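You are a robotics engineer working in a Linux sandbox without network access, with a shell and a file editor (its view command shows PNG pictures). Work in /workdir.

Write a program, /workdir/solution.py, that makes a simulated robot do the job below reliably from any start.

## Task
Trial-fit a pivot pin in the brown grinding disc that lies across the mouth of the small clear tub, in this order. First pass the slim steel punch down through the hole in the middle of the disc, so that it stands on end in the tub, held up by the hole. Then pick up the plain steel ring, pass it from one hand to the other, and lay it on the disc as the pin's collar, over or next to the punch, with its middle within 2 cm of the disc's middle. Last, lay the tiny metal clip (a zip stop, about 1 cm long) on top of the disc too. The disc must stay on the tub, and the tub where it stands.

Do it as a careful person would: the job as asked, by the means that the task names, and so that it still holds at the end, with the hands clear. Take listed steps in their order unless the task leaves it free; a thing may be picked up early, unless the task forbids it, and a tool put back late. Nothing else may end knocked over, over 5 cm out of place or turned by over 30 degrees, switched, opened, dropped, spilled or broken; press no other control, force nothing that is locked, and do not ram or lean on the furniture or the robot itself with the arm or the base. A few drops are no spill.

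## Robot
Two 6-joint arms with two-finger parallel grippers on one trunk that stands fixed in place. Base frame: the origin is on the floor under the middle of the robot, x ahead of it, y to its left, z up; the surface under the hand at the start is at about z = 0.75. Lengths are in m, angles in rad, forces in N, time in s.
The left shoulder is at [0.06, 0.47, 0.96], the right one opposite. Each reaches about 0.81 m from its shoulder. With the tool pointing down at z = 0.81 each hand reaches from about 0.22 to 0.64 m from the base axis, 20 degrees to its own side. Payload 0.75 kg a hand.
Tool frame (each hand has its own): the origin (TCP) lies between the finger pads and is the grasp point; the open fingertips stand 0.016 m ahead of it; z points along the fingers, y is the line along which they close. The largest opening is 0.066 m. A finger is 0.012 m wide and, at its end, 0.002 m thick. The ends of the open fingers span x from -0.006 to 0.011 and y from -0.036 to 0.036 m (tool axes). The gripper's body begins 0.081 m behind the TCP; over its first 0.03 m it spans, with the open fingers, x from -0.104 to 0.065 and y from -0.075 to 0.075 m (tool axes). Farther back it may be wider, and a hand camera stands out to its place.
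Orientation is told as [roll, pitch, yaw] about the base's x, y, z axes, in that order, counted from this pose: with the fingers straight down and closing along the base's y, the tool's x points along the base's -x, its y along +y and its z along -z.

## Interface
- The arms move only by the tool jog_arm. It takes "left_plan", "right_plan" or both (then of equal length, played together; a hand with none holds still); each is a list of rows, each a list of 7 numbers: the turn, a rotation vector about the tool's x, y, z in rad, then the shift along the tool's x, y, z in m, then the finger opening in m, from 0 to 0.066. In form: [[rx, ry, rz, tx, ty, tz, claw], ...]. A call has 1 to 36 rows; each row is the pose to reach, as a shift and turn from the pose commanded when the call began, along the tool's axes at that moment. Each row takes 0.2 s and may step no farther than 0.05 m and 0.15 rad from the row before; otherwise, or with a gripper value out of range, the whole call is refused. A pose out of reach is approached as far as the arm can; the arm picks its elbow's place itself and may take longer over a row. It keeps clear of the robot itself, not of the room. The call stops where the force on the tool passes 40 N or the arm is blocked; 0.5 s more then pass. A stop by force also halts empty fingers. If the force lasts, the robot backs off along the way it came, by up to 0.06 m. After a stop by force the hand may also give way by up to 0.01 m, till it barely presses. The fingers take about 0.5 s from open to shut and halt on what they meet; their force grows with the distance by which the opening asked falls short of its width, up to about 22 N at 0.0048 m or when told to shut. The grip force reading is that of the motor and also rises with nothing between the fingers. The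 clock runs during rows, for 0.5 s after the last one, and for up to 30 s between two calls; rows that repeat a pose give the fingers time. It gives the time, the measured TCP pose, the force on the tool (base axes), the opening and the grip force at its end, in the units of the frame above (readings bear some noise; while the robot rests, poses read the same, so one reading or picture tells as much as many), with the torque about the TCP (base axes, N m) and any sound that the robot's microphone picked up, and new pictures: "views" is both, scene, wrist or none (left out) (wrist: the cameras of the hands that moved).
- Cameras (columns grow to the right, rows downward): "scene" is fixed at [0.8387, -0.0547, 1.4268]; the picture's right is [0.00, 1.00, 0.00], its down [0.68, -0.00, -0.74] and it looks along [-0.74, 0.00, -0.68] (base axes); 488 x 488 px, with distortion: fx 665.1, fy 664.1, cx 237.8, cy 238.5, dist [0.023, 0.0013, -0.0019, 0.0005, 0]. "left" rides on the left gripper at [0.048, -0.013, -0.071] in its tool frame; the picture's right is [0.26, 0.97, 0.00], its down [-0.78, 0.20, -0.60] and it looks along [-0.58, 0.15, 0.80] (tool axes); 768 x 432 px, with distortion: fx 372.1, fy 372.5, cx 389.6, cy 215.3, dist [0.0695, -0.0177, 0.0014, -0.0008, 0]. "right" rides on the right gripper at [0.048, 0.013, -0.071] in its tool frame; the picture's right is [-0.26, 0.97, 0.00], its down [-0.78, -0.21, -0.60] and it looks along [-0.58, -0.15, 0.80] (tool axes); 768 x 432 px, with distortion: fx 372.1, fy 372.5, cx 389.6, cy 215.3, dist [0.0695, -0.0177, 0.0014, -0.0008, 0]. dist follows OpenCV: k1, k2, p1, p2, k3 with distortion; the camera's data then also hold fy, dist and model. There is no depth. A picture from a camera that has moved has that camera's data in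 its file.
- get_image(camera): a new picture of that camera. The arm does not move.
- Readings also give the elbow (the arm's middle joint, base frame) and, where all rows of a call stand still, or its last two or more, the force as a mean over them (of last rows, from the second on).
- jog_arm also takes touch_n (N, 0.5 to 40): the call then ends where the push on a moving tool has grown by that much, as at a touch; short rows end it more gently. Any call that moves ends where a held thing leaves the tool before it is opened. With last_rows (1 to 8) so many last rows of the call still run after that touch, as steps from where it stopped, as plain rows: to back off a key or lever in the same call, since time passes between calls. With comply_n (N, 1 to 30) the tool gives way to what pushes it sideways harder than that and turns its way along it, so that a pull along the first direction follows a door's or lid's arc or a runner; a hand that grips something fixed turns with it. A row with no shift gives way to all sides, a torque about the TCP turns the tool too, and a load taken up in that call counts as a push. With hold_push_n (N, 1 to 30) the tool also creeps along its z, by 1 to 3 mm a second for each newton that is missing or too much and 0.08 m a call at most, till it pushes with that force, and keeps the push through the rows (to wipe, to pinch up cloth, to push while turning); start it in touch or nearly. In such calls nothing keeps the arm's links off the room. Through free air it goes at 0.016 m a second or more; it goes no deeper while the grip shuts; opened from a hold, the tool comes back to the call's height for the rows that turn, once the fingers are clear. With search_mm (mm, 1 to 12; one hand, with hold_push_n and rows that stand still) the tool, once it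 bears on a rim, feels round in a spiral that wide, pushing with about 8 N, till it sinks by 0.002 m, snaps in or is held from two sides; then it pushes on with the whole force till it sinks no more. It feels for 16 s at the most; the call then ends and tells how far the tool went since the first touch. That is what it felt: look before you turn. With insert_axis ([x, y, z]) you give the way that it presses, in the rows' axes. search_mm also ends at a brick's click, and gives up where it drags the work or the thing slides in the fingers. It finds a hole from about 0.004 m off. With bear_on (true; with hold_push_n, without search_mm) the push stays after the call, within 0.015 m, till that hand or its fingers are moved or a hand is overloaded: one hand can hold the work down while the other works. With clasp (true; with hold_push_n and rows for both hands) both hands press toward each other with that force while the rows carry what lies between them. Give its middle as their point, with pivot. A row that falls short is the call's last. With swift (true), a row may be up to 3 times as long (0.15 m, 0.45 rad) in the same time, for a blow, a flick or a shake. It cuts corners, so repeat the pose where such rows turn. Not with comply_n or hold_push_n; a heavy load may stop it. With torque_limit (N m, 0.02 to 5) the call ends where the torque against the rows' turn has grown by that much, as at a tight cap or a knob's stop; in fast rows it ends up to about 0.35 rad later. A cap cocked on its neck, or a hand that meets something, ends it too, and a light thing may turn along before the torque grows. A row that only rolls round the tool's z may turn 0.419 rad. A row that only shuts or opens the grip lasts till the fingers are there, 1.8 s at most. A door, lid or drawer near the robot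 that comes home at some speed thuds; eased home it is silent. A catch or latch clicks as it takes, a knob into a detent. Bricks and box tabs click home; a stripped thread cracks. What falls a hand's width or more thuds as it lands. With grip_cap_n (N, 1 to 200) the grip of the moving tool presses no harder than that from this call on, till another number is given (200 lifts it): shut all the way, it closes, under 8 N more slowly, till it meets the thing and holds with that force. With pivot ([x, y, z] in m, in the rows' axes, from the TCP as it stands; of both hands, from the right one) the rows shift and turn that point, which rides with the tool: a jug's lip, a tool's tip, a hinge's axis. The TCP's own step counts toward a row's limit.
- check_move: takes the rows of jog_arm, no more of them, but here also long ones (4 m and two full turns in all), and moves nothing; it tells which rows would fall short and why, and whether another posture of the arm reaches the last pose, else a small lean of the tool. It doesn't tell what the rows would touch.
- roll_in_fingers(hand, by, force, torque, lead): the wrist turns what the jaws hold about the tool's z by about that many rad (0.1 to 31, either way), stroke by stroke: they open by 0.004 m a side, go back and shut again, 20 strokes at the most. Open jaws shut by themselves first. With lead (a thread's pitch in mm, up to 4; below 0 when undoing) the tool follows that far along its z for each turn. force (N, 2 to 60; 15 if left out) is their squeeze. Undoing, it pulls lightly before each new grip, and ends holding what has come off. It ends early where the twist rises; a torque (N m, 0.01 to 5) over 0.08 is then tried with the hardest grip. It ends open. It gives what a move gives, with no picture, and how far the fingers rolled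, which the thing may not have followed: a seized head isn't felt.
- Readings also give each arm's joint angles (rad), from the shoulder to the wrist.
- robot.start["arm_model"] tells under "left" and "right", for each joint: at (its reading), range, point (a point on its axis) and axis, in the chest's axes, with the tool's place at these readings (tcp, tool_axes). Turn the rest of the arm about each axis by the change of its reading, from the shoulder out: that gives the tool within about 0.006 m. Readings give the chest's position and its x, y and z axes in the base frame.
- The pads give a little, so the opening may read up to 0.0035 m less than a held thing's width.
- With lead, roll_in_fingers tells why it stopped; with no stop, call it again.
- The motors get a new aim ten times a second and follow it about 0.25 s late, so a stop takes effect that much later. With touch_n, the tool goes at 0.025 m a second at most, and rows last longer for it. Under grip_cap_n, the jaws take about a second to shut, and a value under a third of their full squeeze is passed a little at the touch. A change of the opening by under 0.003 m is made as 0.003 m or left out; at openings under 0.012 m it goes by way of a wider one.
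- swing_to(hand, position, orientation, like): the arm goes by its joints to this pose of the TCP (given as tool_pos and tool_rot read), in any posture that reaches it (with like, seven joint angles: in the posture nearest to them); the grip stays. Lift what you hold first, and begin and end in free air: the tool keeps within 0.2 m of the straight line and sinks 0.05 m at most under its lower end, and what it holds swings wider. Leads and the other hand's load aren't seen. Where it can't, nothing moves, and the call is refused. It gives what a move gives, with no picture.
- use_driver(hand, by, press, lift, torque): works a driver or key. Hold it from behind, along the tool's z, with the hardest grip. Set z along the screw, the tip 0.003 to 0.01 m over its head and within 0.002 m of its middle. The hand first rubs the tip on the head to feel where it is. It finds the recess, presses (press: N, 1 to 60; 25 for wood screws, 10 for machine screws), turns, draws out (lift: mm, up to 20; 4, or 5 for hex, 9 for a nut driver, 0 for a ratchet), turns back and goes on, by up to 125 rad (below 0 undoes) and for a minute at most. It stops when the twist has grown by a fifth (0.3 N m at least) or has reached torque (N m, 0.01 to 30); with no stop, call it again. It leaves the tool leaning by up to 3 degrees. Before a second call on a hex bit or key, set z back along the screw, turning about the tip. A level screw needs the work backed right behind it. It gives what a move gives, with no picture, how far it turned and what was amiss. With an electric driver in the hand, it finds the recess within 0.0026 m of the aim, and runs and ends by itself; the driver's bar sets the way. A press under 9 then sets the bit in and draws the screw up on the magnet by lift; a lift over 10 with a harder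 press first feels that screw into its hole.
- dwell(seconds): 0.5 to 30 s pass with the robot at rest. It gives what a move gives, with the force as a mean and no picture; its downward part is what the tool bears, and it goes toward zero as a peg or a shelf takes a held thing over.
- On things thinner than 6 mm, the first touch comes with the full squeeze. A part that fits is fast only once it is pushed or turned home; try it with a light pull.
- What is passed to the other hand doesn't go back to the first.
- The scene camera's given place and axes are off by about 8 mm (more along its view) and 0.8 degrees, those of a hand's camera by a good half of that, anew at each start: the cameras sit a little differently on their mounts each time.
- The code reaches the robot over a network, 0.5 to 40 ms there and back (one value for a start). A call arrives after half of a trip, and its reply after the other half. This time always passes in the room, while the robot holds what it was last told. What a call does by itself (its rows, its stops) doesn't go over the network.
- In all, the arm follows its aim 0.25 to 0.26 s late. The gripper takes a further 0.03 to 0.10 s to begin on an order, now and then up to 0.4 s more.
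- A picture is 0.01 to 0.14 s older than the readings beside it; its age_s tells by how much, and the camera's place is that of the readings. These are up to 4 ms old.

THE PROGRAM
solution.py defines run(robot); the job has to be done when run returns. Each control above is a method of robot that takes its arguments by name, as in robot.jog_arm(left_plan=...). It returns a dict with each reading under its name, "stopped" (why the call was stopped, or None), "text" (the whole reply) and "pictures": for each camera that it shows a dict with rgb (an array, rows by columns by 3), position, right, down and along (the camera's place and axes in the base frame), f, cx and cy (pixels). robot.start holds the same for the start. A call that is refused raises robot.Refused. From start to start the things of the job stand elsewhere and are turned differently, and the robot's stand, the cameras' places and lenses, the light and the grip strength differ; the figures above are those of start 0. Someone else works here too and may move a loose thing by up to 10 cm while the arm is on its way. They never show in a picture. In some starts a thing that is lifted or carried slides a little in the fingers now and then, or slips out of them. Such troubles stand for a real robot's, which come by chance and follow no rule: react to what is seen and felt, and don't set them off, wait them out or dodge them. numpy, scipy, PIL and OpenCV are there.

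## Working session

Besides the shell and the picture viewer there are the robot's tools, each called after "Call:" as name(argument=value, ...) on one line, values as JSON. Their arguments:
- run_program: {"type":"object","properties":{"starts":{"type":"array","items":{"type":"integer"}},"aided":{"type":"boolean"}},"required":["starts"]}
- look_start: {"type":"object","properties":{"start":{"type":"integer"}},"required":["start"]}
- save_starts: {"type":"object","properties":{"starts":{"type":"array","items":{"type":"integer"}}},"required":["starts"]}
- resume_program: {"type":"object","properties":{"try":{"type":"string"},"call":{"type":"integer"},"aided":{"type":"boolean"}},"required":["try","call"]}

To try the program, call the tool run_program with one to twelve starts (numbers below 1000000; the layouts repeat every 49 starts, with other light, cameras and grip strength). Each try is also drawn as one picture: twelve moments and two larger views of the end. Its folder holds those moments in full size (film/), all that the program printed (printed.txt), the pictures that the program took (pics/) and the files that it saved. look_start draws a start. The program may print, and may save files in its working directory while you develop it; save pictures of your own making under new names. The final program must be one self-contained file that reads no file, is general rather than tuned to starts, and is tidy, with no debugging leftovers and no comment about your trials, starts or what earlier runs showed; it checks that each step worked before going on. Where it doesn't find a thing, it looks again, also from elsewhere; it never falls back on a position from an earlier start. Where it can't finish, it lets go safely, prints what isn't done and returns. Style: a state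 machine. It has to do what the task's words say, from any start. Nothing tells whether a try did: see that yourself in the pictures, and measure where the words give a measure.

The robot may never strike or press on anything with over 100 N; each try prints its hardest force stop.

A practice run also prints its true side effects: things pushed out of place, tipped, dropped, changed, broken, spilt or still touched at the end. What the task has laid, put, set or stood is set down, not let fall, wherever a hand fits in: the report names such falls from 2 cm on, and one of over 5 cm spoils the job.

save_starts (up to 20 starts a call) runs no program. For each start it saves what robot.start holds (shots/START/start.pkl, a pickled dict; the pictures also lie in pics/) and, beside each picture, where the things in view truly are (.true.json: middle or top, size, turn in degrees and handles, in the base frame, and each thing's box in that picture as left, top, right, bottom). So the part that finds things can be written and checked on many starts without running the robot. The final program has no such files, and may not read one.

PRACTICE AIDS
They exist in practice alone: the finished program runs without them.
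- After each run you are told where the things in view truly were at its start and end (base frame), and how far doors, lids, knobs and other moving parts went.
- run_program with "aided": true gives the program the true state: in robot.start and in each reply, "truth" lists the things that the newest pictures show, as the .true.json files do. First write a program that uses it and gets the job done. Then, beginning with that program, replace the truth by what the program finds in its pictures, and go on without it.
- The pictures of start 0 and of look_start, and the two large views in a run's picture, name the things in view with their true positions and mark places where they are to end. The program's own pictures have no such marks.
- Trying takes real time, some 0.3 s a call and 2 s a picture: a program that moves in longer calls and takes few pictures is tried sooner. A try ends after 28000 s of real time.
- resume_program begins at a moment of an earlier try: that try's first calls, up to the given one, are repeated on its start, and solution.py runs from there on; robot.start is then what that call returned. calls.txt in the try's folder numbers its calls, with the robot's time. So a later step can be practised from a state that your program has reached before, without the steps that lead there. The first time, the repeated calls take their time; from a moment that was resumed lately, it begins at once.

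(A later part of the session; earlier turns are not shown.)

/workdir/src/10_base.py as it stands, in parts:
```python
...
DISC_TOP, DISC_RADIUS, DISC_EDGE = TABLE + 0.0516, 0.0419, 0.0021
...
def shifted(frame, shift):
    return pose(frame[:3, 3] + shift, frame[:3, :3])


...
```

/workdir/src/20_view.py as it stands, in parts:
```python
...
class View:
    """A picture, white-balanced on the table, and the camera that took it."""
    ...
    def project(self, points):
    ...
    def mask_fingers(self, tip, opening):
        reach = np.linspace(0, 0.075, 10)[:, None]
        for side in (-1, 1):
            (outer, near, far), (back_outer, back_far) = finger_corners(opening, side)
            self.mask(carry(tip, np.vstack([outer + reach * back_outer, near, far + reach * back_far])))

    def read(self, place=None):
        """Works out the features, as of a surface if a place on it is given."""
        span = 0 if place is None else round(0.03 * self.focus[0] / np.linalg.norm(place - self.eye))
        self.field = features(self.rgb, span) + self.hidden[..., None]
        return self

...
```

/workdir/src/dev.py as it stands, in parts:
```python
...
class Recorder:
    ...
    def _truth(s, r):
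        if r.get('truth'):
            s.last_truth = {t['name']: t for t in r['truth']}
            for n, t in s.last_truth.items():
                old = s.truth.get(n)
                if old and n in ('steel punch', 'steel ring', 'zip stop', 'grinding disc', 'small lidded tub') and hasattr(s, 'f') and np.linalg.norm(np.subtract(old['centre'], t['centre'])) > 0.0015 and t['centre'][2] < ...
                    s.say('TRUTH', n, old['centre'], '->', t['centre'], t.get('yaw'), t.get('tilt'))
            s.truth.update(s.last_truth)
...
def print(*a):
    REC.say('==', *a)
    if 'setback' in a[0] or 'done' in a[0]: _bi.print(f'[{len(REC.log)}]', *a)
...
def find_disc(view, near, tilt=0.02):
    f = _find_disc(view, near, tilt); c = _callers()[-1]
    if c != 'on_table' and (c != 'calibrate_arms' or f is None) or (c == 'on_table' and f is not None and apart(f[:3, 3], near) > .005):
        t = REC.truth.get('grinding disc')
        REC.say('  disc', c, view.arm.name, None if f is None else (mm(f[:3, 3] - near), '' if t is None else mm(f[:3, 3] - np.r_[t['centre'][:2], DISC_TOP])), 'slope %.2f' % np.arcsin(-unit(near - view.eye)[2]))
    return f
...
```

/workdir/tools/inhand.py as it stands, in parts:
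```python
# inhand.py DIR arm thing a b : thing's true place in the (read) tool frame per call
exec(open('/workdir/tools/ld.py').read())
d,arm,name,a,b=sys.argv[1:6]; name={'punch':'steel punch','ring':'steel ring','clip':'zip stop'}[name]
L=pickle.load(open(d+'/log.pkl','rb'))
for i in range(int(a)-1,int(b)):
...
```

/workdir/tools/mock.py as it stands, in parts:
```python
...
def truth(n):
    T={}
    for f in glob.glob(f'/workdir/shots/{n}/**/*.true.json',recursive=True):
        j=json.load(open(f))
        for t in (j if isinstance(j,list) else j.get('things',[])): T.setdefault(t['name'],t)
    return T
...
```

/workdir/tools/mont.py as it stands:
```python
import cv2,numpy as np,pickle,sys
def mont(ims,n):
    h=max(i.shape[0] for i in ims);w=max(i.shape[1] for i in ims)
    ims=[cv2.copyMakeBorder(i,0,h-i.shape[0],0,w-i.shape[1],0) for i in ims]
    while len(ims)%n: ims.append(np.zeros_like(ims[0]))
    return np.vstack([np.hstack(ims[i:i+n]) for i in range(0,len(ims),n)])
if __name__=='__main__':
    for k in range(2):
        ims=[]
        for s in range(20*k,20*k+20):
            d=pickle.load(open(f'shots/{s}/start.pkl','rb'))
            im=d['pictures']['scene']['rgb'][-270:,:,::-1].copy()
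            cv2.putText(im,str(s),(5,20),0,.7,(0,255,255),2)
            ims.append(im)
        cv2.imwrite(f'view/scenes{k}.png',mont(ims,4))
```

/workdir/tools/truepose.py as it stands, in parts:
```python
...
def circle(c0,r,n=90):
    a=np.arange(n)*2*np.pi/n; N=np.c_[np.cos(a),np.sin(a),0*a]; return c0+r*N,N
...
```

```bash
cd /workdir && cat > tools/ld.py <<'E'
import pickle,sys,os,time,glob
sys.path.insert(0,'/workdir/tools')
from mont import mont
for f in sorted(os.listdir('/workdir/src')):
    if f[:2].isdigit(): exec(compile(open('/workdir/src/'+f).read(),'/workdir/src/'+f,'exec'))
np.set_printoptions(suppress=True,linewidth=200,precision=2)
def mm(v): return np.round(np.asarray(v)*1e3,1)
def load(d,want=''):
    L=pickle.load(open(d+'/log.pkl','rb')); out=[]
    for m in L['marks']:
        if want not in m['tag']: continue
        pic=L['log'][m['call']][2]['pictures'][m['arm']]
        v=View(pic,m['pose']); v.raw=pic['rgb']; v.tag=m['tag'].strip(); v.tip=m['tip']; v.opening=m['opening']; v.truth=m['truth']; v.name=m['arm']; v.call=m['call']+1; v.mark=m
        v.mask_fingers(v.tip,v.opening); out.append(v)
    return out
def crop(v,P,half,zoom,marks=(),gain=1.):
    c=np.int32(np.round(v.project(P))); im=cv2.copyMakeBorder(v.raw[...,::-1],half+300,half+300,half+300,half+300,0); c=np.clip(c,-250,[1000,700])
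    im=im[c[1]+300:c[1]+300+2*half,c[0]+300:c[0]+300+2*half]; im=cv2.resize(np.uint8(np.clip(im*gain,0,255)),None,fx=zoom,fy=zoom,interpolation=cv2.INTER_CUBIC)
    for pts,col in marks:
        for u in v.project(pts): cv2.circle(im,tuple(np.int32(np.round(((u-c+half+.5)*zoom-.5)*16))),16,col,-1,cv2.LINE_AA,4)
    return im
def label(im,t): cv2.putText(im,t,(2,12),0,.42,(0,0,255),1); return im
def register(v):
    """shift the view so that the disc is at its true place"""
    D=np.r_[v.truth['grinding disc']['centre'][:2],DISC_TOP]; f=find_disc(v,D)
    if f is not None: v.pose=shifted(v.pose,D-f[:3,3])
    return D
E
cat > /tmp/a.py <<'E'
exec(open('/workdir/tools/ld.py').read())
ims=[]
for d in sorted(glob.glob('runs/011*')):
    for v in load(d,'lay_ring/line_up'):
        D=register(v); ims.append(label(crop(v,D+.028*Z,50,2,gain=1.1),f'{d[-2:]} {v.call} {np.linalg.norm(D-v.eye):.2f}'))
cv2.imwrite('view/m.png',mont(ims,8))
E
python3 /tmp/a.py
```

```text
(no output)
```

View /workdir/view/m.png

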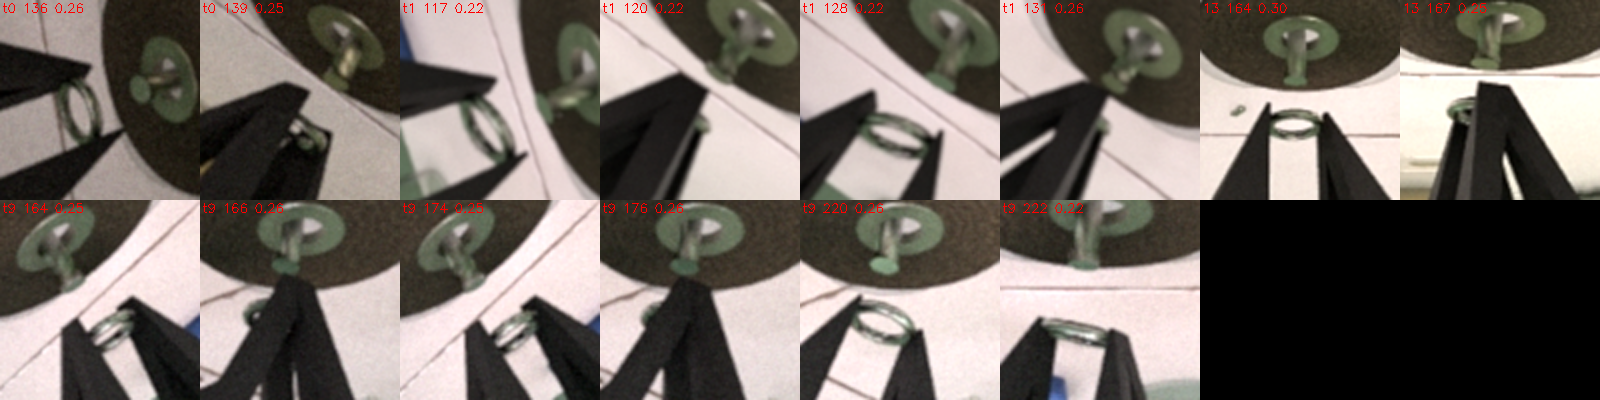

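```bash
cd /workdir && python3 -c "
import pickle
L=pickle.load(open('runs/011_start0/log.pkl','rb'))
for i in (73,74): print(L['log'][i][0],list(L['log'][i][2]))
print({k:v for k,v in L['log'][74][2]['pictures']['right'].items() if k!='rgb'}); print(L['log'][73][2]['text'][:1500])"
```

```text
jog_arm ['stopped', 'text', 'time', 'left_tool_pos', 'left_tool_rot', 'left_wrist_force', 'left_wrist_torque', 'left_opening', 'left_gripper_force', 'left_joint angles', 'left_elbow', 'right_tool_pos', 'right_tool_rot', 'right_wrist_force', 'right_wrist_torque', 'right_opening', 'right_gripper_force', 'right_joint angles', 'right_elbow', "right joints allow a turn about the tool's z of", 'chest position', 'chest axes', 'truth', 'pictures']
get_image ['stopped', 'text', 'taken', 'truth', 'pictures']
{'position': array([ 0.3389, -0.1873,  0.9071]), 'right': array([-0.1109,  0.5788,  0.8079]), 'down': array([ 0.9107, -0.2664,  0.3158]), 'along': array([ 0.3981,  0.7707, -0.4975]), 'f': 372.1, 'cx': 389.6, 'cy': 215.3, 'fy': 372.5, 'dist': array([ 0.0695, -0.0177,  0.0014, -0.0008,  0.    ]), 'model': 'radial', 'age_s': 0.023}
time: 218.5
left_tool_pos: [0.3895, -0.047, 0.8793]
left_tool_rot: [-0.063, -1.225, -1.92]
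left_wrist_force: [3.2, -3.5, 2.4]
left_wrist_torque: [0.0, 0.05, -0.37]
left_opening: 0.0068
left_gripper_force: 17.7
left_joint angles: [0.705, 0.908, 0.0, 1.19, 1.396, 1.157, -1.988]
left_elbow: [0.2679, 0.2929, 1.098]
right_tool_pos: [0.3715, -0.1204, 0.8631]
right_tool_rot: [0.932, -0.166, 0.401]
right_wrist_force: [-8.3, -6.7, 6.2]
right_wrist_torque: [0.11, 0.24, 0.34]
right_opening: 0.0659
right_gripper_force: 0.0
right_joint angles: [0.499, 0.499, 0.0, 1.868, 1.223, 0.997, -0.827]
right_elbow: [0.2322, -0.3762, 1.195]
right joints allow a turn about the tool's z of: [3.84, -2.094]
chest position: [0.0002, 0.0, 0.9601]
chest axes: [[1.0, 0.0, 0.0], [0.0, 1.0, 0.0], [0.0, 0.0, 1.0]]
```

```bash
cd /workdir && ls && wc -l src/*.py && cat src/10_base.py
```

```text
exp
pics
runs
shots
solution.py
src
start0
tools
view
  389 src/10_base.py
  270 src/20_view.py
  145 src/25_shapes.py
  147 src/30_room.py
  192 src/40_eyes.py
  420 src/50_job.py
   89 src/dev.py
 1652 total
import itertools

import cv2
import numpy as np
from scipy import fft
from scipy.spatial.distance import cdist
from scipy.spatial.transform import Rotation

# Sizes of the work (m). Heights are in the base frame.
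TABLE = 0.75
DISC_TOP, DISC_RADIUS, DISC_EDGE = TABLE + 0.0516, 0.0419, 0.0021
BUSH_RISE, BUSH_RADIUS, HOLE_RADIUS = 0.0015, 0.0146, 0.0076
TUB_RADIUS = 0.057
PUNCH_LENGTH, PUNCH_RADIUS = 0.064, 0.0035
PUNCH_PROFILE = ([-0.032, -0.029, -0.027, 0.017, 0.032], [0.0041, 0.0041, 0.0035, 0.0035, 0.0017])
PUNCH_PROUD = 0.0165  # how far the standing punch rises above the disc
RING_RADIUS, RING_WIRE = 0.0096, 0.0016
CLIP_LENGTH, CLIP_WIDTH, CLIP_HEIGHT = 0.0112, 0.0044, 0.003
PLATFORM_EDGE = np.array([0.195, 0.835])  # x and z of the front edge of the robot's own stand
STORE_SIDE, STORE_TOP = -0.27, TABLE + 0.11  # this far right of the tub, other things may stand

WIDE_OPEN = 0.066
FINGER_AHEAD = 0.016
PAD_AHEAD = 0.0014  # the pads touch this much before the visible fingertips do
TOOL_DOWN = np.diag([-1.0, 1.0, -1.0])
X, Y, Z = np.eye(3)


class Setback(Exception):
    """A step did not work out; the state machine decides how to go on."""


# --------------------------------------------------------------------------
# Geometry. Poses are 4 x 4 matrices.

def unit(v):
    return v / np.linalg.norm(v, axis=-1, keepdims=True)


def turn(vector):
    return cv2.Rodrigues(np.asarray(vector, float))[0]


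def turn_of(matrix):
    return Rotation.from_matrix(matrix[:3, :3]).as_rotvec()


def pose(position=(0, 0, 0), axes=np.eye(3)):
    result = np.eye(4)
    result[:3, :3], result[:3, 3] = axes, position
    return result


def nudge(twist):
    """The pose that a shift (first three) and a turn (last three) lead to."""
    return pose(twist[:3], turn(twist[3:]))


def inverse(frame):
    return pose(-frame[:3, 3] @ frame[:3, :3], frame[:3, :3].T)


def carry(frame, points):
    return np.asarray(points) @ frame[:3, :3].T + frame[:3, 3]


def shifted(frame, shift):
    return pose(frame[:3, 3] + shift, frame[:3, :3])


def gap(start, goal):
    """Shift and turn from one pose to another, in base axes."""
    return np.r_[goal[:3, 3] - start[:3, 3], turn_of(goal[:3, :3] @ start[:3, :3].T)]


def axes_along(z, x_hint):
    y = unit(np.cross(z, x_hint))
    return np.column_stack([np.cross(y, unit(z)), y, unit(z)])


def heading(angle):
    angle = np.asarray(angle, float)
    return np.stack([np.cos(angle), np.sin(angle), 0 * angle], -1)


def tool_axes(yaw, lean=0.0, roll=0.0):
    """Fingers down, swung by `lean` toward the heading `yaw`, then rolled about themselves."""
    return turn(yaw * Z) @ turn(-lean * Y) @ TOOL_DOWN @ turn(roll * Z)


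def bearing(vector):
    return np.arctan2(vector[1], vector[0])


def apart(a, b):
    """Distance as seen from above."""
    return np.linalg.norm(np.asarray(a)[..., :2] - np.asarray(b)[..., :2], axis=-1)


def cheapest(options, surcharge):
    """Of (cost, choice) pairs, the choice that costs least with its surcharge; None if none will do."""
    least, best = np.inf, None
    for cost, choice in sorted(options, key=lambda option: option[0]):
        if cost >= least:
            break
        cost += surcharge(choice)
        if cost < least:
            least, best = cost, choice
    return best


def robust_fit(residual, spread, scale=0.6, rounds=5):
    """Least squares with Cauchy weights; `spread` is how far each unknown may be from zero."""
    spread = np.asarray(spread, float)
    x = np.zeros(len(spread))
    for _ in range(rounds):
        r = residual(x * spread)
        jac = np.array([(residual((x + 1e-4 * d) * spread) - r) / 1e-4 for d in np.eye(len(x))])
        weighted = jac / (scale ** 2 + r ** 2)
        x -= np.linalg.solve(weighted @ jac.T + np.eye(len(x)), weighted @ r + x)
    return x * spread


# --------------------------------------------------------------------------
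# Arms

class Chain:
    """Seven links joined by six joints, each of which turns about its own z."""

    def __init__(self, links):
        self.links = links

    def frames(self, q):
        result = [self.links[0]]
        for angle, link in zip(q, self.links[1:]):
            c, s = np.cos(angle), np.sin(angle)
            joint = np.array([[c, -s, 0, 0], [s, c, 0, 0], [0, 0, 1, 0], [0, 0, 0, 1]])
            result.append(result[-1] @ joint @ link)
        return np.array(result)

    def end(self, q):
        return self.frames(q)[-1]

    def solve(self, goal, q, rounds=30):
        """Joint angles near q that reach the goal, or None."""
        weight = np.array([1, 1, 1, 0.3, 0.3, 0.3])
        for _ in range(rounds):
            frames = self.frames(q)
            error = gap(frames[-1], goal) * weight
            if np.linalg.norm(error) < 3e-5:
                return q
            axes, arms = frames[:6, :3, 2], frames[-1, :3, 3] - frames[:6, :3, 3]
            jac = np.c_[np.cross(axes, arms), axes] * weight
            step = np.linalg.solve(jac @ jac.T + 2e-5 * np.eye(6), jac @ error)
            q = q + step * min(1.0, 0.5 / np.abs(step).max())
        return None


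def sweep(start, goal, detour):
    """Postures of a smooth move by the joints."""
    span = np.abs(goal - start) * [0.6, 0.6, 0.5, 0.2, 0.2, 0.2]
    parts = np.linspace(0, 1, int((np.linalg.norm(span) + detour) / 0.028) + 4)[1:, None]
    return list(start + (goal - start) * (3 * parts ** 2 - 2 * parts ** 3))


class Arm:
    """One arm. Its poses are true poses of the point midway between the fingertips.

    `motor` is the chain as the robot believes it, `real` the calibrated one. The joints
    sag and stick, so each command runs ahead of its joint by the slack that it needs.
    """

    JOINTS = [0, 1, 3, 4, 5, 6]
    EASY_POSTURE = np.array([0.7, 0.3, 1.5, 0.0, 1.1, 0.0])
    MASSES = np.array([0.83, 0.49, 0.45, 0.13, 0.75])
    # Joint minus command while the joint goes up and down: at no load, and per N m of load.
    SLACK = np.array([[-2.5, -11.0, -4.6, -2.5, -3.0, -3.5], [2.5, 10.3, 2.3, 2.5, 3.0, 3.5]]) / 1000
    SLACK_PER_LOAD = np.array([[0.0, 2.0, 0.9, 10.0, 5.0, 0.0], [0.0, 4.1, 2.3, 10.0, 5.0, 0.0]]) / 1000

    def __init__(self, robot, readings, name):
        self.robot, self.readings, self.name = robot, readings, name
        self.side = 1 if name == "left" else -1
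        model = robot.start["arm_model"][name]
        chest = pose(readings["chest position"], np.array(readings["chest axes"]).T)
        links, previous = [], inverse(chest)
        for j in self.JOINTS:
            axis = np.array(model["axis"][j])
            frame = pose(model["point"][j], axes_along(axis, np.eye(3)[np.abs(axis).argmin()]))
            links.append(inverse(previous) @ frame @ pose(axes=turn(-model["at"][j] * Z)))
            previous = frame
        tool = pose(model["tcp"], Rotation.from_matrix(np.array(model["tool_axes"]).T).as_matrix())
        self.motor = Chain(links + [inverse(previous) @ tool])
        self.design = links + [self.motor.links[-1] @ pose(FINGER_AHEAD * Z)]
        self.real = Chain(self.design)
        self.limits = np.array(model["range"])[self.JOINTS] + [0.1, -0.1]
        self.limits[2, 0], self.limits[4, 0] = 0.9, 0.25  # stretched out, friction reads as a large force
        self.shoulder = self.motor.frames(self.EASY_POSTURE)[1, :3, 3]
        self.slack_bias = np.zeros((2, 6))
        self.claw, self.adrift = WIDE_OPEN, True
        self.held = self.hold = None  # the shape in the fingers, and its frame in the tip's
        self.parked = self.posture(pose([0.32, 0.40 * self.side, 1.03], tool_axes(-0.25 * self.side)))
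        self.q = np.array(readings[name + "_joint angles"])[self.JOINTS]
        self.note(robot.start)
        self.command = self.q
        self.camera = inverse(self.tip) @ View(robot.start["pictures"][name]).pose

    @property
    def tip(self):
        return self.real.end(self.q)

    @property
    def opening(self):
        return self.readings[self.name + "_opening"]

    def note(self, reply):
        """Takes in a reply; the pose reading gives finer joint angles than the encoders do."""
        self.readings.update(reply)
        coarse = np.array(self.readings[self.name + "_joint angles"])[self.JOINTS]
        axes = Rotation.from_euler("xyz", self.readings[self.name + "_tool_rot"]).as_matrix()
        fine = self.motor.solve(pose(self.readings[self.name + "_tool_pos"], axes @ TOOL_DOWN), coarse)
        self.q = coarse if fine is None else fine

    def outward(self, point):
        """Heading from the shoulder to a point."""
        return bearing(point - self.shoulder)

    def within_limits(self, q, grace=0.0):
        return q is not None and np.all((q >= self.limits[:, 0] - grace) & (q <= self.limits[:, 1] + grace))

    def posture(self, goal):
        """Joint angles with the elbow up and the wrist unflipped that reach the goal, or None."""
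        frames = self.real.frames(self.EASY_POSTURE)
        wrist = carry(goal @ inverse(frames[6]), frames[4, :3, 3])
        if np.linalg.norm(wrist - self.shoulder) > 0.585:
            return None
        q = self.EASY_POSTURE.copy()
        q[5] = turn_of(inverse(frames[6]) @ goal) @ frames[6, :3, :3].T @ frames[5, :3, 2]
        q = self.real.solve(goal, q)
        if q is None:
            return None
        if q[4] < 0:
            q = q * [1, 1, 1, 1, -1, 1] + [0, 0, 0, np.pi, 0, np.pi]
        q = self.real.solve(goal, (q + np.pi) % (2 * np.pi) - np.pi)
        return q if self.within_limits(q) else None

    def strain(self, *tips):
        """How awkward these poses are for the arm; infinite if one is out of reach."""
        total = 0.0
        for tip in tips:
            q = self.posture(tip)
            if q is None:
                return np.inf
            excess = np.maximum([1.2 - q[2], 0.6 - q[4], abs(q[3]) - 1.2, abs(q[5]) - 2.2], 0)
            total += excess ** 2 @ [4, 2, 0.3, 0.5]
        return total

    def slack(self, q):
        frames = self.motor.frames(q)
        points, axes = frames[:6, :3, 3], frames[:6, :3, 2]
        centres = np.vstack([(points[1:5] + points[2:]) / 2, carry(frames[6], [-0.012, 0, -0.085])])
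        borne = np.triu(np.ones((6, 5)), -1) * self.MASSES
        levers = borne @ centres - borne.sum(1, keepdims=True) * points
        load = (np.cross(levers, -9.81 * Z) * axes).sum(1)
        return self.SLACK + self.SLACK_PER_LOAD * load + self.slack_bias

    def anchor(self, q):
        """Swings to a posture, after which the commanded pose is known exactly."""
        goal = self.motor.end(q)
        angles = Rotation.from_matrix(goal[:3, :3] @ TOOL_DOWN).as_euler("xyz")
        self.note(self.robot.swing_to(hand=self.name, position=goal[:3, 3].tolist(),
                                      orientation=angles.tolist(), like=np.insert(q, 2, 0).tolist()))
        self.command, self.adrift = q, False

    def send(self, rows):
        reply = self.robot.jog_arm(**{self.name + "_plan": rows})
        self.note(reply)
        if reply["stopped"]:
            self.command, self.adrift = self.q, True
            raise Setback(f"the {self.name} arm was stopped: {reply['stopped']}")

    def play(self, commands):
        """Sends joint commands as rows, in as many calls as that takes."""
        pending = [self.command]
        for q in commands:
            step = gap(self.motor.end(pending[-1]), self.motor.end(q))
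            parts = int(max(np.linalg.norm(step[:3]) / 0.04, np.linalg.norm(step[3:]) / 0.13)) + 1
            pending.extend(np.linspace(pending[-1], q, parts + 1)[1:])
        del pending[0]
        while pending:
            origin, rows = inverse(self.motor.end(self.command)), []
            while pending and len(rows) < 36 and (not rows or np.linalg.norm(rows[-1][:3]) < 2.7):
                self.command = pending.pop(0)
                step = origin @ self.motor.end(self.command)
                rows.append([*turn_of(step).tolist(), *step[:3, 3].tolist(), float(self.claw)])
            self.send(rows)

    def follow(self, path, free=True):
        """Leads the joints along a path; in free air their slack is learnt on the way."""
        start, previous, commands = self.q, self.q, [self.command]
        direction = np.zeros(6)
        for q in path:
            moving = np.abs(q - previous) > 4e-4
            direction = np.where(moving, np.sign(q - previous), direction)
            slack = self.slack(q)
            ahead = np.where(direction > 0, slack[0], slack[1])
            if len(commands) == 1:
                take_up = previous - ahead - 0.002 * direction
                commands.append(np.where(direction * (take_up - commands[0]) > 0, take_up, commands[0]))
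            commands.append(np.where(moving, q - ahead, commands[-1]))
            previous = np.where(moving, q, previous)
        self.play(commands[1:] + commands[-1:])
        if free:
            surprise = self.q - self.command - ahead
            slid = np.abs(self.q - start) > 0.004
            for row, sign in enumerate((1, -1)):
                self.slack_bias[row] += np.where(slid & (direction == sign), 0.4 * surprise, 0)

    def line(self, goal, pace):
        """Postures along the straight way to the goal, `pace` metres apart."""
        start, q, path = self.tip, self.q, []
        step = gap(start, goal)
        count = int(max(np.linalg.norm(step[:3]), 0.2 * np.linalg.norm(step[3:])) / pace) + 1
        for part in np.linspace(0, 1, count + 1)[1:]:
            q = self.real.solve(pose(start[:3, 3] + part * step[:3],
                                     turn(part * step[3:]) @ start[:3, :3]), q)
            if q is None:
                raise Setback(f"the {self.name} arm cannot reach that far")
            path.append(q)
        return path

    def glide(self, goal, pace=0.01, free=True):
        self.follow(self.line(goal, pace), free)

    def settle(self, goal, pace=0.01, within=0.001):
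        """Glides to the goal and corrects until the fingertips are there."""
        for _ in range(4):
            self.glide(goal, pace)
            if np.linalg.norm(gap(self.tip, goal)[:3]) < within:
                break

    def lower(self, goal, pace):
        """Glides down to the goal and tells how far above it the hand was held up."""
        self.glide(goal, pace, free=False)
        return self.tip[2, 3] - goal[2, 3]

    def front(self):
        """Points on the fingers and on what they hold, in the tip frame."""
        load = [carry(self.hold, self.held.body)] if self.held else []
        return np.vstack([finger_points(self.opening)] + load)

    def hull(self):
        """Points on the hand and along the forearm."""
        frames = self.real.frames(self.q)
        forearm = np.linspace(frames[2, :3, 3], frames[4, :3, 3], 18)
        return np.vstack([carry(frames[6], np.vstack([HAND_BODY, finger_points(self.opening)])), forearm])

    def fits(self, shape):
        """Whether the shut fingers stand as far apart as a good grip on the thing leaves them."""
        return shape.widths[0] < self.opening < shape.widths[1]

    def check_grip(self):
        if not self.fits(self.held):
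            raise Setback(f"the {self.held.name} is not well held: the fingers read {self.opening:.4f} m")

    def let_go(self, widen=0.014):
        self.held = None
        self.grip(min(self.opening + widen, WIDE_OPEN))

    def grip(self, width, steps=1):
        """Opens or shuts the fingers, the more slowly the more steps it takes."""
        widths = np.linspace(self.opening, width, steps + 1)[1:].tolist() + [width] * 2
        self.claw = width
        self.send([[0, 0, 0, 0, 0, 0, min(float(w), WIDE_OPEN)] for w in widths])

    def relax(self):
        """Lets the commands lie in the middle of the slack, so that the hand presses on nothing."""
        self.play([self.q - self.slack(self.q).mean(0)] * 2)

    def facing(self, axes, target, away):
        """The pose, turned as given, from which the camera looks straight at the target."""
        return pose(target - axes @ carry(self.camera, away * Z), axes)

    def look(self):
        reply = self.robot.get_image(camera=self.name)
        self.note(reply)
        view = View(reply["pictures"][self.name], self.tip @ self.camera)
        view.arm, view.q, view.opening = self, self.q, self.opening
        view.mask_fingers(self.tip, self.opening)
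        return view
```

```bash
cd /workdir && cat src/20_view.py src/25_shapes.py
```

```text
# --------------------------------------------------------------------------
# Pictures

def sample(image, pixels):
    """Bilinear look-up at any array of pixels; NaN outside the picture."""
    flat = np.asarray(pixels, np.float32).reshape(-1, pixels.shape[-2], 2)
    values = cv2.remap(image, flat[..., 0], flat[..., 1], cv2.INTER_LINEAR,
                       borderMode=cv2.BORDER_CONSTANT, borderValue=(np.nan,) * 4)
    return values.reshape(pixels.shape[:-1] + image.shape[2:])


def blur(image, sigma):
    return cv2.GaussianBlur(image, (0, 0), sigma)


def finger_corners(opening, side):
    """In the tip frame: a finger's outer and two inner end corners, and two edges that run back."""
    mirror = np.array([1, side, 1])
    corners = np.array([[0.00475, 0.00165, 0.0005], [0.0049, 0.0001, 0.0002], [-0.0049, -0.0001, -0.0002]])
    edges = np.array([[0.202, 0.435, -1], [-0.362, 0.101, -1]])
    return (corners + opening / 2 * Y) * mirror, edges * mirror


def features(rgb, span):
    """Three channels: the edge direction as a doubled angle, and the green sheen of steel.

    With a `span` (pixels) the picture is taken to show the table: the sheen is measured against
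    that much of it, and edges that get browner as they get darker (joints, stains) are left out.
    """
    grey = rgb.mean(-1)
    green = blur((rgb[..., 1] - rgb[..., 0]) / (grey + 0.1), 0.9)
    shade = np.array(np.gradient(blur(grey, 0.6))) / (blur(grey, 4) + 0.15)
    tint = np.array(np.gradient(green))
    down, across = np.stack([shade, 2.5 * tint], 1)
    power = blur((down ** 2 + across ** 2).sum(0), 0.6)
    edges = blur(np.dstack([(down ** 2 - across ** 2).sum(0), -2 * (across * down).sum(0)]), 0.6)
    edges /= (power + 0.4 * blur(power, 3) + max(3 * np.median(power), 0.015 ** 2))[..., None]
    if not span:
        return np.dstack([edges, 0 * green])
    table = cv2.medianBlur(np.uint8(np.clip(128 + 600 * green, 0, 255)), span | 1)
    sheen = (green - (table.astype(np.float32) - 128) / 600) / 0.04
    steely = np.clip(1 + blur(sheen, 1.2), 0, 1)
    return np.dstack([edges * steely[..., None], np.clip(sheen, 0, 1)])


class View:
    """A picture, white-balanced on the table, and the camera that took it."""

    def __init__(self, picture, camera=None):
        axes = Rotation.from_matrix(np.array([picture[k] for k in ("right", "down", "along")]).T)
        self.pose = pose(picture["position"], axes.as_matrix()) if camera is None else camera
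        self.focus = np.array([picture["f"], picture.get("fy", picture["f"])])
        self.middle = np.array([picture["cx"], picture["cy"]])
        self.distortion = np.array(picture.get("dist", np.zeros(5)), float)
        rgb = picture["rgb"].astype(np.float32)
        level = rgb.mean(-1)
        white = np.median(rgb[level >= np.percentile(level, 65)], axis=0)
        self.rgb = rgb / np.maximum(white, 1).astype(np.float32)
        self.grey = blur(self.rgb.mean(-1), 0.8)
        self.hidden = np.zeros(level.shape, np.float32)  # NaN where something is in the way
        self.arm = self.q = self.opening = self.field = None

    @property
    def eye(self):
        return self.pose[:3, 3]

    def project(self, points):
        v = (np.asarray(points) - self.eye) @ self.pose[:3, :3]
        depth = np.maximum(v[..., 2], 1e-3)
        x, y = v[..., 0] / depth, v[..., 1] / depth
        k1, k2, p1, p2, k3 = self.distortion
        r = np.minimum(x * x + y * y, 2.0)
        gain = 1 + r * (k1 + r * (k2 + r * k3))
        bent = np.stack([x * gain + 2 * p1 * x * y + p2 * (r + 2 * x * x),
                         y * gain + 2 * p2 * x * y + p1 * (r + 2 * y * y)], -1)
        return bent * self.focus + self.middle

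    def mask(self, points):
        """Hides the convex body that the points span."""
        points = points[(points - self.eye) @ self.pose[:3, 2] > 0.005]
        if len(points):
            mask = np.zeros(self.hidden.shape, np.uint8)
            cv2.fillConvexPoly(mask, cv2.convexHull(np.int32(np.clip(self.project(points), -9999, 9999))), 1)
            self.hidden[cv2.dilate(mask, np.ones((7, 7), np.uint8)) > 0] = np.nan

    def mask_fingers(self, tip, opening):
        reach = np.linspace(0, 0.075, 10)[:, None]
        for side in (-1, 1):
            (outer, near, far), (back_outer, back_far) = finger_corners(opening, side)
            self.mask(carry(tip, np.vstack([outer + reach * back_outer, near, far + reach * back_far])))

    def read(self, place=None):
        """Works out the features, as of a surface if a place on it is given."""
        span = 0 if place is None else round(0.03 * self.focus[0] / np.linalg.norm(place - self.eye))
        self.field = features(self.rgb, span) + self.hidden[..., None]
        return self

    def sees(self, points):
        """The share of the points that show in the picture."""
        return np.isfinite(self.plan(self.hidden, np.atleast_2d(points))).mean(-1)

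    def plan(self, image, grid):
        """The image as it lies on a grid of points; NaN where they cannot be seen."""
        hidden = self.hidden if image.ndim == 2 else self.hidden[..., None]
        return sample(image + hidden, self.project(grid))


def level_grid(middle, half, step):
    """Points on a level square; rows run along x, columns along y."""
    span = np.arange(-round(half / step), round(half / step) + 1) * step
    return middle + span[:, None, None] * X + span[None, :, None] * Y


def edge_normals(view, points, tangents, outwards):
    pixels = view.project(points)
    along = unit(view.project(points + 1e-4 * tangents) - pixels)
    normals = along[:, ::-1] * [1, -1]
    facing = ((view.project(points + 1e-4 * outwards) - pixels) * normals).sum(1)
    return pixels, normals * np.where(facing < 0, -1, 1)[:, None]


def trace_edges(image, pixels, normals, reach, least):
    """The steepest rise along each normal: where it is, and whether it is steep enough."""
    steps = np.arange(-reach, reach + 0.1, 0.5)
    rise = np.gradient(sample(image, pixels[:, None] + steps[:, None] * normals[:, None]), 0.5, axis=1)
    seen = np.isfinite(rise)
    rise = np.where(seen, rise, -1.0)
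    rows, best = np.arange(len(rise)), np.clip(rise.argmax(1), 1, len(steps) - 2)
    before, peak, after = (rise[rows, best + k] for k in (-1, 0, 1))
    fine = np.clip(0.5 * (before - after) / np.minimum(before - 2 * peak + after, -1e-9), -1, 1)
    good = (peak > least) & seen[rows, best - 1] & seen[rows, best + 1]
    return pixels + (steps[best] + 0.5 * fine)[:, None] * normals, good


def fit_outline(view, image, frame, outline, reaches, spread, least):
    """Moves a frame until its outline (points, tangents, bright sides) lies on the image's edges.

    Returns the frame and the share of the outline that is confirmed.
    """
    twist = np.zeros(6)
    for reach in reaches:
        now = frame @ nudge(twist)
        points, tangents, outwards = outline(now)
        pixels, normals = edge_normals(view, carry(now, points), tangents @ now[:3, :3].T,
                                       outwards @ now[:3, :3].T)
        found, good = trace_edges(image, pixels, normals, reach, least)

        def misses(x):
            return ((view.project(carry(frame @ nudge(x), points)) - found) * normals).sum(1)[good]

        twist = robust_fit(misses, spread, scale=max(0.5, reach / 6))
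    return frame @ nudge(twist), np.sum(np.abs(misses(twist)) < 1.0) / len(points)


def find_fingers(views):
    """Where the camera sits in the tip frame, from views with the hand wide open, or None.

    The fingers are black and do not move in the picture, so they stay dark in all views.
    """
    view = views[-1]
    image = np.minimum(np.max([v.grey for v in views], axis=0), 0.8)
    parts = []
    for side in (-1, 1):
        (outer, near, far), (back_outer, back_far) = finger_corners(view.opening, side)
        for start, along, outward, span in ((outer, back_outer, X + side * Y, (0.002, 0.022, 14)),
                                            (near, far - near, Z, (0.15, 0.85, 10)),
                                            (far, back_far, -X, (0.002, 0.03, 14))):
            parts += [(start + s * along, unit(along), outward) for s in np.linspace(*span)]
    outline = tuple(map(np.array, zip(*parts)))
    tip = view.pose @ inverse(view.arm.camera)
    _, normals = edge_normals(view, carry(tip, outline[0]), *(a @ tip[:3, :3].T for a in outline[1:]))
    shifts = np.mgrid[-0.018:0.0181:0.0012, -0.018:0.0181:0.0012, -0.018:0.0181:0.003].reshape(3, -1).T
    pixels, soft = view.project(carry(tip, outline[0] + shifts[:, None])), blur(image, 2)
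    contrast = np.nansum(sample(soft, pixels + 3 * normals) - sample(soft, pixels - 3 * normals), axis=1)
    tip, share = fit_outline(view, image, tip @ pose(shifts[contrast.argmax()]), lambda _: outline,
                             (8, 4, 2), [0.01] * 3 + [0.008] * 3, 0.03)
    return inverse(tip) @ view.pose if share > 0.7 else None


def spot_disc(view, middle, half):
    """Roughly where a dark brown disc with a pale middle lies near a point, or None."""
    step = 0.002
    grid = level_grid(np.r_[middle[:2], DISC_TOP], half + 0.055, step)
    rgb = view.plan(blur(view.rgb, 1.0), grid)
    grey = rgb.mean(-1)
    with np.errstate(invalid="ignore"):
        brown = (grey < 0.6) & (rgb[..., 0] - rgb[..., 2] > 0.1 * (grey + 0.05))
        pale = grey > 0.45
    radius = np.linalg.norm(level_grid(np.zeros(3), 0.054, step), axis=-1)
    face, around = (radius > 0.018) & (radius < 0.039), (radius > 0.045) & (radius < 0.054)

    def share(mask, zone):
        return cv2.filter2D(mask.astype(np.float32), -1, zone / zone.sum(), borderType=cv2.BORDER_CONSTANT)

    score = (share(brown, face) - share(pale & ~brown, face) - share(brown, around)
             - 0.3 * share(brown, radius < 0.012))
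    best = np.unravel_index(score.argmax(), score.shape)
    return grid[best] if score[best] > 0.3 else None


def fit_disc(view, middle, tilt):
    """The frame of the disc's top face, fitted to its rim and its bush, and the share confirmed."""
    def outline(frame):
        rim, bush = (heading(np.linspace(0, 2 * np.pi, n, endpoint=False)) for n in (110, 50))
        near = (rim * (carry(inverse(frame), view.eye) - DISC_RADIUS * rim)).sum(1) > 0
        points = np.vstack([DISC_RADIUS * rim - DISC_EDGE * near[:, None] * Z,
                            BUSH_RADIUS * bush + BUSH_RISE * Z])
        outwards = np.vstack([rim, -bush])
        return points, np.cross(outwards, Z), outwards

    scale = view.focus[0] / np.linalg.norm(middle - view.eye)
    return fit_outline(view, view.grey + view.hidden, pose(middle), outline,
                       (round(0.006 * scale) + 2, 6, 3, 2), [0.02] * 3 + [tilt, tilt, 1e-6], 0.012)


def find_disc(view, near, tilt=0.02):
    """The frame of the disc, at a place or some way from it, or None."""
    fits = [fit_disc(view, middle, tilt) for middle in (near, spot_disc(view, near, 0.13)) if middle is not None]
    frame, share = max(fits, key=lambda fit: fit[1])
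    return frame if share > 0.4 else None


# --------------------------------------------------------------------------
# Calibration

# How far each link may be off: shift and turn in the frame of its joint, the last at the tip.
LINK_SPREAD = np.array([[0.003, 0.003, 0.003, 0.008, 0.008, 0.020],
                        [0.001, 0.001, 0.001, 0.003, 0.003, 0.020],
                        [0.001, 0.001, 0.001, 0.003, 0.003, 0.025],
                        [0.001, 0.001, 0.001, 0.003, 0.003, 0.050],
                        [0.001, 0.001, 0.001, 0.003, 0.003, 0.045],
                        [0.001, 0.001, 0.001, 0.003, 0.003, 0.070],
                        [0.004, 0.004, 0.004, 0.005, 0.005, 0.005]])


def calibrate(arms, sightings, disc):
    """Fits both arms' links, and the disc's place, to sightings of the level disc.

    A sighting is (arm, joint angles, the disc's frame in the camera's). Returns the place.
    """
    size = LINK_SPREAD.size
    spread = np.r_[np.tile(LINK_SPREAD.ravel(), len(arms)), 0.02, 0.02]
    noise = np.array([0.0007, 0.0007, 0.0007, 0.006, 0.006])
    x = np.zeros(len(spread))
    for done in range(9):
        errors = (x * spread)[:-2].reshape(len(arms), 7, 6)
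        for arm, twists in zip(arms, errors):
            arm.real = Chain([link @ nudge(twist) for link, twist in zip(arm.design, twists)])
        place = disc + np.r_[(x * spread)[-2:], 0]
        normal, slope = np.eye(len(x)), x.copy()
        for arm, q, seen in sightings:
            frames = arm.real.frames(q)
            found = frames[-1] @ arm.camera @ seen
            r = np.r_[found[:3, 3] - place, found[:2, 2]] / noise
            axes = frames[:, :3, :3].transpose(0, 2, 1)
            by_link = np.zeros((7, 6, 5))
            by_link[:, :3, :3] = axes
            by_link[:, 3:, :3] = np.cross(axes, (found[:3, 3] - frames[:, :3, 3])[:, None])
            by_link[:, 3:, 3:] = np.cross(axes, found[:3, 2])[..., :2]
            jac = np.zeros((len(x), 5))
            jac[arms.index(arm) * size:][:size] = by_link.reshape(size, 5)
            jac[-2:, :2] = -np.eye(2)
            jac *= spread[:, None] / noise
            weight = 1 if done < 3 else 1 / (1 + r @ r / 15)
            normal += weight * jac @ jac.T
            slope += weight * jac @ r
        x -= np.linalg.solve(normal, slope)
    return place


# --------------------------------------------------------------------------
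# Finding the steel things. They mirror the room, so their brightness tells nothing.

class Shape:
    """Marks on and around a thing, in its own frame, that are matched against a picture's features.

    A mark lies beside a point of a stroke, by its offset as seen from the camera. It weighs, for
    or against the thing, an edge that runs along the stroke and the sheen of steel.
    `height` is that of its middle where it lies, `yaws` are the turns that make it look different,
    and `widths` are the least and most that the fingers read when they hold it well.
    """

    def __init__(self, name, strokes, height=0.0, yaws=(0,), widths=None):
        self.name, self.height, self.yaws, self.widths = name, height, yaws, widths
        self.body = np.vstack([points for points, _, _, by_edge, _ in strokes if by_edge > 0])
        marks = np.vstack([np.column_stack([points, np.broadcast_to(tangents, points.shape),
                                            np.broadcast_to(offset, len(points)),
                                            np.tile(weights, (len(points), 1)) / len(points) / len(offsets)])
                           for points, tangents, offsets, *weights in strokes for offset in offsets])
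        self.points, self.tangents, self.offsets, self.by_edge, self.by_sheen = (
            marks[:, :3], marks[:, 3:6], marks[:, 6], marks[:, 7], marks[:, 8])

    def marks(self, frames, eye):
        axes = frames[:, :3, :3].transpose(0, 2, 1)
        points, tangents = self.points @ axes + frames[:, None, :3, 3], self.tangents @ axes
        return points + self.offsets[:, None] * unit(np.cross(tangents, points - eye)), tangents

    def scores(self, view, frames):
        """How well each of the frames explains the picture: about 1 at best, 0 by chance."""
        points, tangents = self.marks(frames, view.eye)
        pixels = view.project(points)
        u, v = unit(view.project(points + 1e-4 * tangents) - pixels).transpose(2, 0, 1)
        seen = np.nan_to_num(sample(view.field, pixels))
        match = seen[..., 0] * (u * u - v * v) + seen[..., 1] * 2 * u * v
        match = np.where(self.by_edge < 0, np.maximum(match, 0), match)
        return match @ self.by_edge + seen[..., 2] @ self.by_sheen

    def refine(self, views, frame, spread, count, trust=0.0):
        """The best frame within `spread` (shifts and turns in its own axes) and its score.

        `trust` is the score that it costs to go to the end of the spread.
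        """
        chance, best = np.random.default_rng(0), np.zeros((1, 6))
        for shrink, keep in ((1, 24), (0.4, 12), (0.2, 6), (0.1, 3), (0.04, 1)):
            strides = chance.uniform(-shrink, shrink, (count, 6)) * chance.uniform(0.4, 1, (count, 1))
            parts = best[np.arange(count) % len(best)] + strides
            parts[:len(best)] = best
            parts = np.clip(parts, -1.2, 1.2) * (np.array(spread) > 0)
            twists, moves = parts * spread, np.tile(np.eye(4), (count, 1, 1))
            moves[:, :3, 3], moves[:, :3, :3] = twists[:, :3], Rotation.from_rotvec(twists[:, 3:]).as_matrix()
            scores = np.mean([self.scores(view, frame @ moves) for view in views], axis=0)
            order = np.argsort(trust * (parts ** 2).sum(1) - scores)
            best, count = parts[order[:keep]], max(count // 2, 100)
        return frame @ moves[order[0]], scores[order[0]]

    def candidates(self, view, middle, half, count):
        """The likeliest frames of the thing lying level near a point, best first, with scores."""
        step = 0.0008
        grid = level_grid(middle + self.height * Z, half + 0.04, step)
        rgb = view.plan(view.rgb, grid)
        unseen = np.isnan(rgb[..., :1])
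        plan = blur(features(np.where(unseen, np.float32(1), rgb), 40), 0.7)
        plan *= 1 - cv2.dilate(np.uint8(unseen), np.ones((5, 5), np.uint8))[..., None]
        size = (fft.next_fast_len(len(plan)),) * 2
        spectrum, best, turns = fft.rfft2(plan.transpose(2, 0, 1), size), -np.ones(plan.shape[:2]), 0
        for yaw in self.yaws:
            (points,), (tangents,) = self.marks(pose(axes=turn(yaw * Z))[None], Z)
            v, u, _ = tangents.T
            kernel = np.zeros(size + (3,), np.float32)
            np.add.at(kernel, tuple(np.round(points[:, :2] / step).astype(int).T),
                      np.c_[self.by_edge * (u * u - v * v), self.by_edge * 2 * u * v, self.by_sheen])
            score = fft.irfft2((spectrum * fft.rfft2(kernel.transpose(2, 0, 1)).conj()).sum(0), size)
            score = score[:len(plan), :len(plan)]
            turns, best = np.where(score > best, yaw, turns), np.maximum(score, best)
        found = []
        view.read(middle)
        for _ in range(count):
            peak = np.unravel_index(best.argmax(), best.shape)
            best[np.linalg.norm(grid - grid[peak], axis=-1) < 0.012] = -1
            found.append(max((self.refine([view], pose(grid[peak], turn((turns[peak] + flip) * Z)),
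                                          [0.004, 0.002, 0, 0, 0, 0.12], 300)
                              for flip in (0, np.pi)), key=lambda fit: fit[1]))
        return sorted(found, key=lambda fit: -fit[1])


def punch_shape():
    """Its x runs from the head to the tip."""
    half, clear = PUNCH_LENGTH / 2, 0.002
    along = np.linspace(-half + 0.001, half - 0.001, 32)
    axis, radius = along[:, None] * X, np.interp(along, *PUNCH_PROFILE)
    ends = np.array([-half * X, half * X])
    beyond = np.vstack([ends * stretch for stretch in (1.07, 1.15, 1.25, 1.4)])
    strokes = [
        (axis, X, [radius, -radius], 0.8, 0),
        (axis, X, [0.65 * radius, -0.65 * radius], 0, 0.5),
        (axis, X, [radius + clear, -radius - clear], -0.4, -0.4),
        (beyond, X, [-0.003, -0.001, 0.001, 0.003], -0.3, -0.3),
        (axis[-4:], X, [0.0033, -0.0033], -0.08, -0.08),
        (axis[:4], X, [0.0033, -0.0033], 0.04, 0.08),
        (ends, Y, [0], 0.08, 0)]
    return Shape("punch", strokes, PUNCH_RADIUS, np.radians(np.arange(0, 180, 6)), (0.005, 0.0095))


def head_shape():
    """What shows of the punch above the disc. Its x runs down from the flat top."""
    along = np.linspace(0.001, 0.012, 12)
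    axis, radius = along[:, None] * X, np.interp(along - PUNCH_LENGTH / 2, *PUNCH_PROFILE)
    outward = heading(np.linspace(0, 2 * np.pi, 20, endpoint=False))[:, ::-1]
    strokes = [
        (axis, X, [radius, -radius], 0.6, 0),
        (radius[0] * outward, np.cross(X, outward), [0], 0.4, 0),
        (axis, X, [radius + 0.002, -radius - 0.002], -0.3, 0)]
    return Shape("head of the punch", strokes)


def ring_shape():
    """Its z is its axis."""
    outward = heading(np.linspace(0, 2 * np.pi, 36, endpoint=False))
    wire, along = RING_RADIUS * outward, np.cross(Z, outward)
    strokes = [
        (wire, along, [RING_WIRE, -RING_WIRE], 1.0, 0),
        (wire, along, [0.001, -0.001], 0, 0.5),
        (wire, along, [RING_WIRE + 0.002, -RING_WIRE - 0.002], -0.4, -0.5)]
    return Shape("ring", strokes, RING_WIRE, widths=(0.0185, 0.025))


def clip_shape():
    """Its x runs along it; what shows is its flat top."""
    strokes, top = [], CLIP_HEIGHT / 2 * Z
    for along, across, length, width, weight in ((X, Y, CLIP_LENGTH, CLIP_WIDTH, 0.3),
                                                 (Y, X, CLIP_WIDTH, CLIP_LENGTH, 0.2)):
        line = np.linspace(-0.42, 0.42, 7)[:, None] * length * along + top
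        for out in (across, -across):
            edge = line + width / 2 * out
            beyond = edge[[0, 0, -1, -1]] + np.array([[-0.005], [-0.003], [0.003], [0.005]]) * along
            strokes += [(edge, along, [0], weight, 0),
                        (edge - 0.001 * out, along, [0], 0, 0.5 * weight),
                        (edge + 0.0035 * out, along, [0], -0.4 * weight, -0.4 * weight),
                        (beyond, along, [0], -0.6 * weight, -0.4 * weight)]
    return Shape("clip", strokes, CLIP_HEIGHT / 2, np.radians(np.arange(0, 180, 15)), (0.0012, 0.014))


PUNCH, HEAD, RING, CLIP = punch_shape(), head_shape(), ring_shape(), clip_shape()
```

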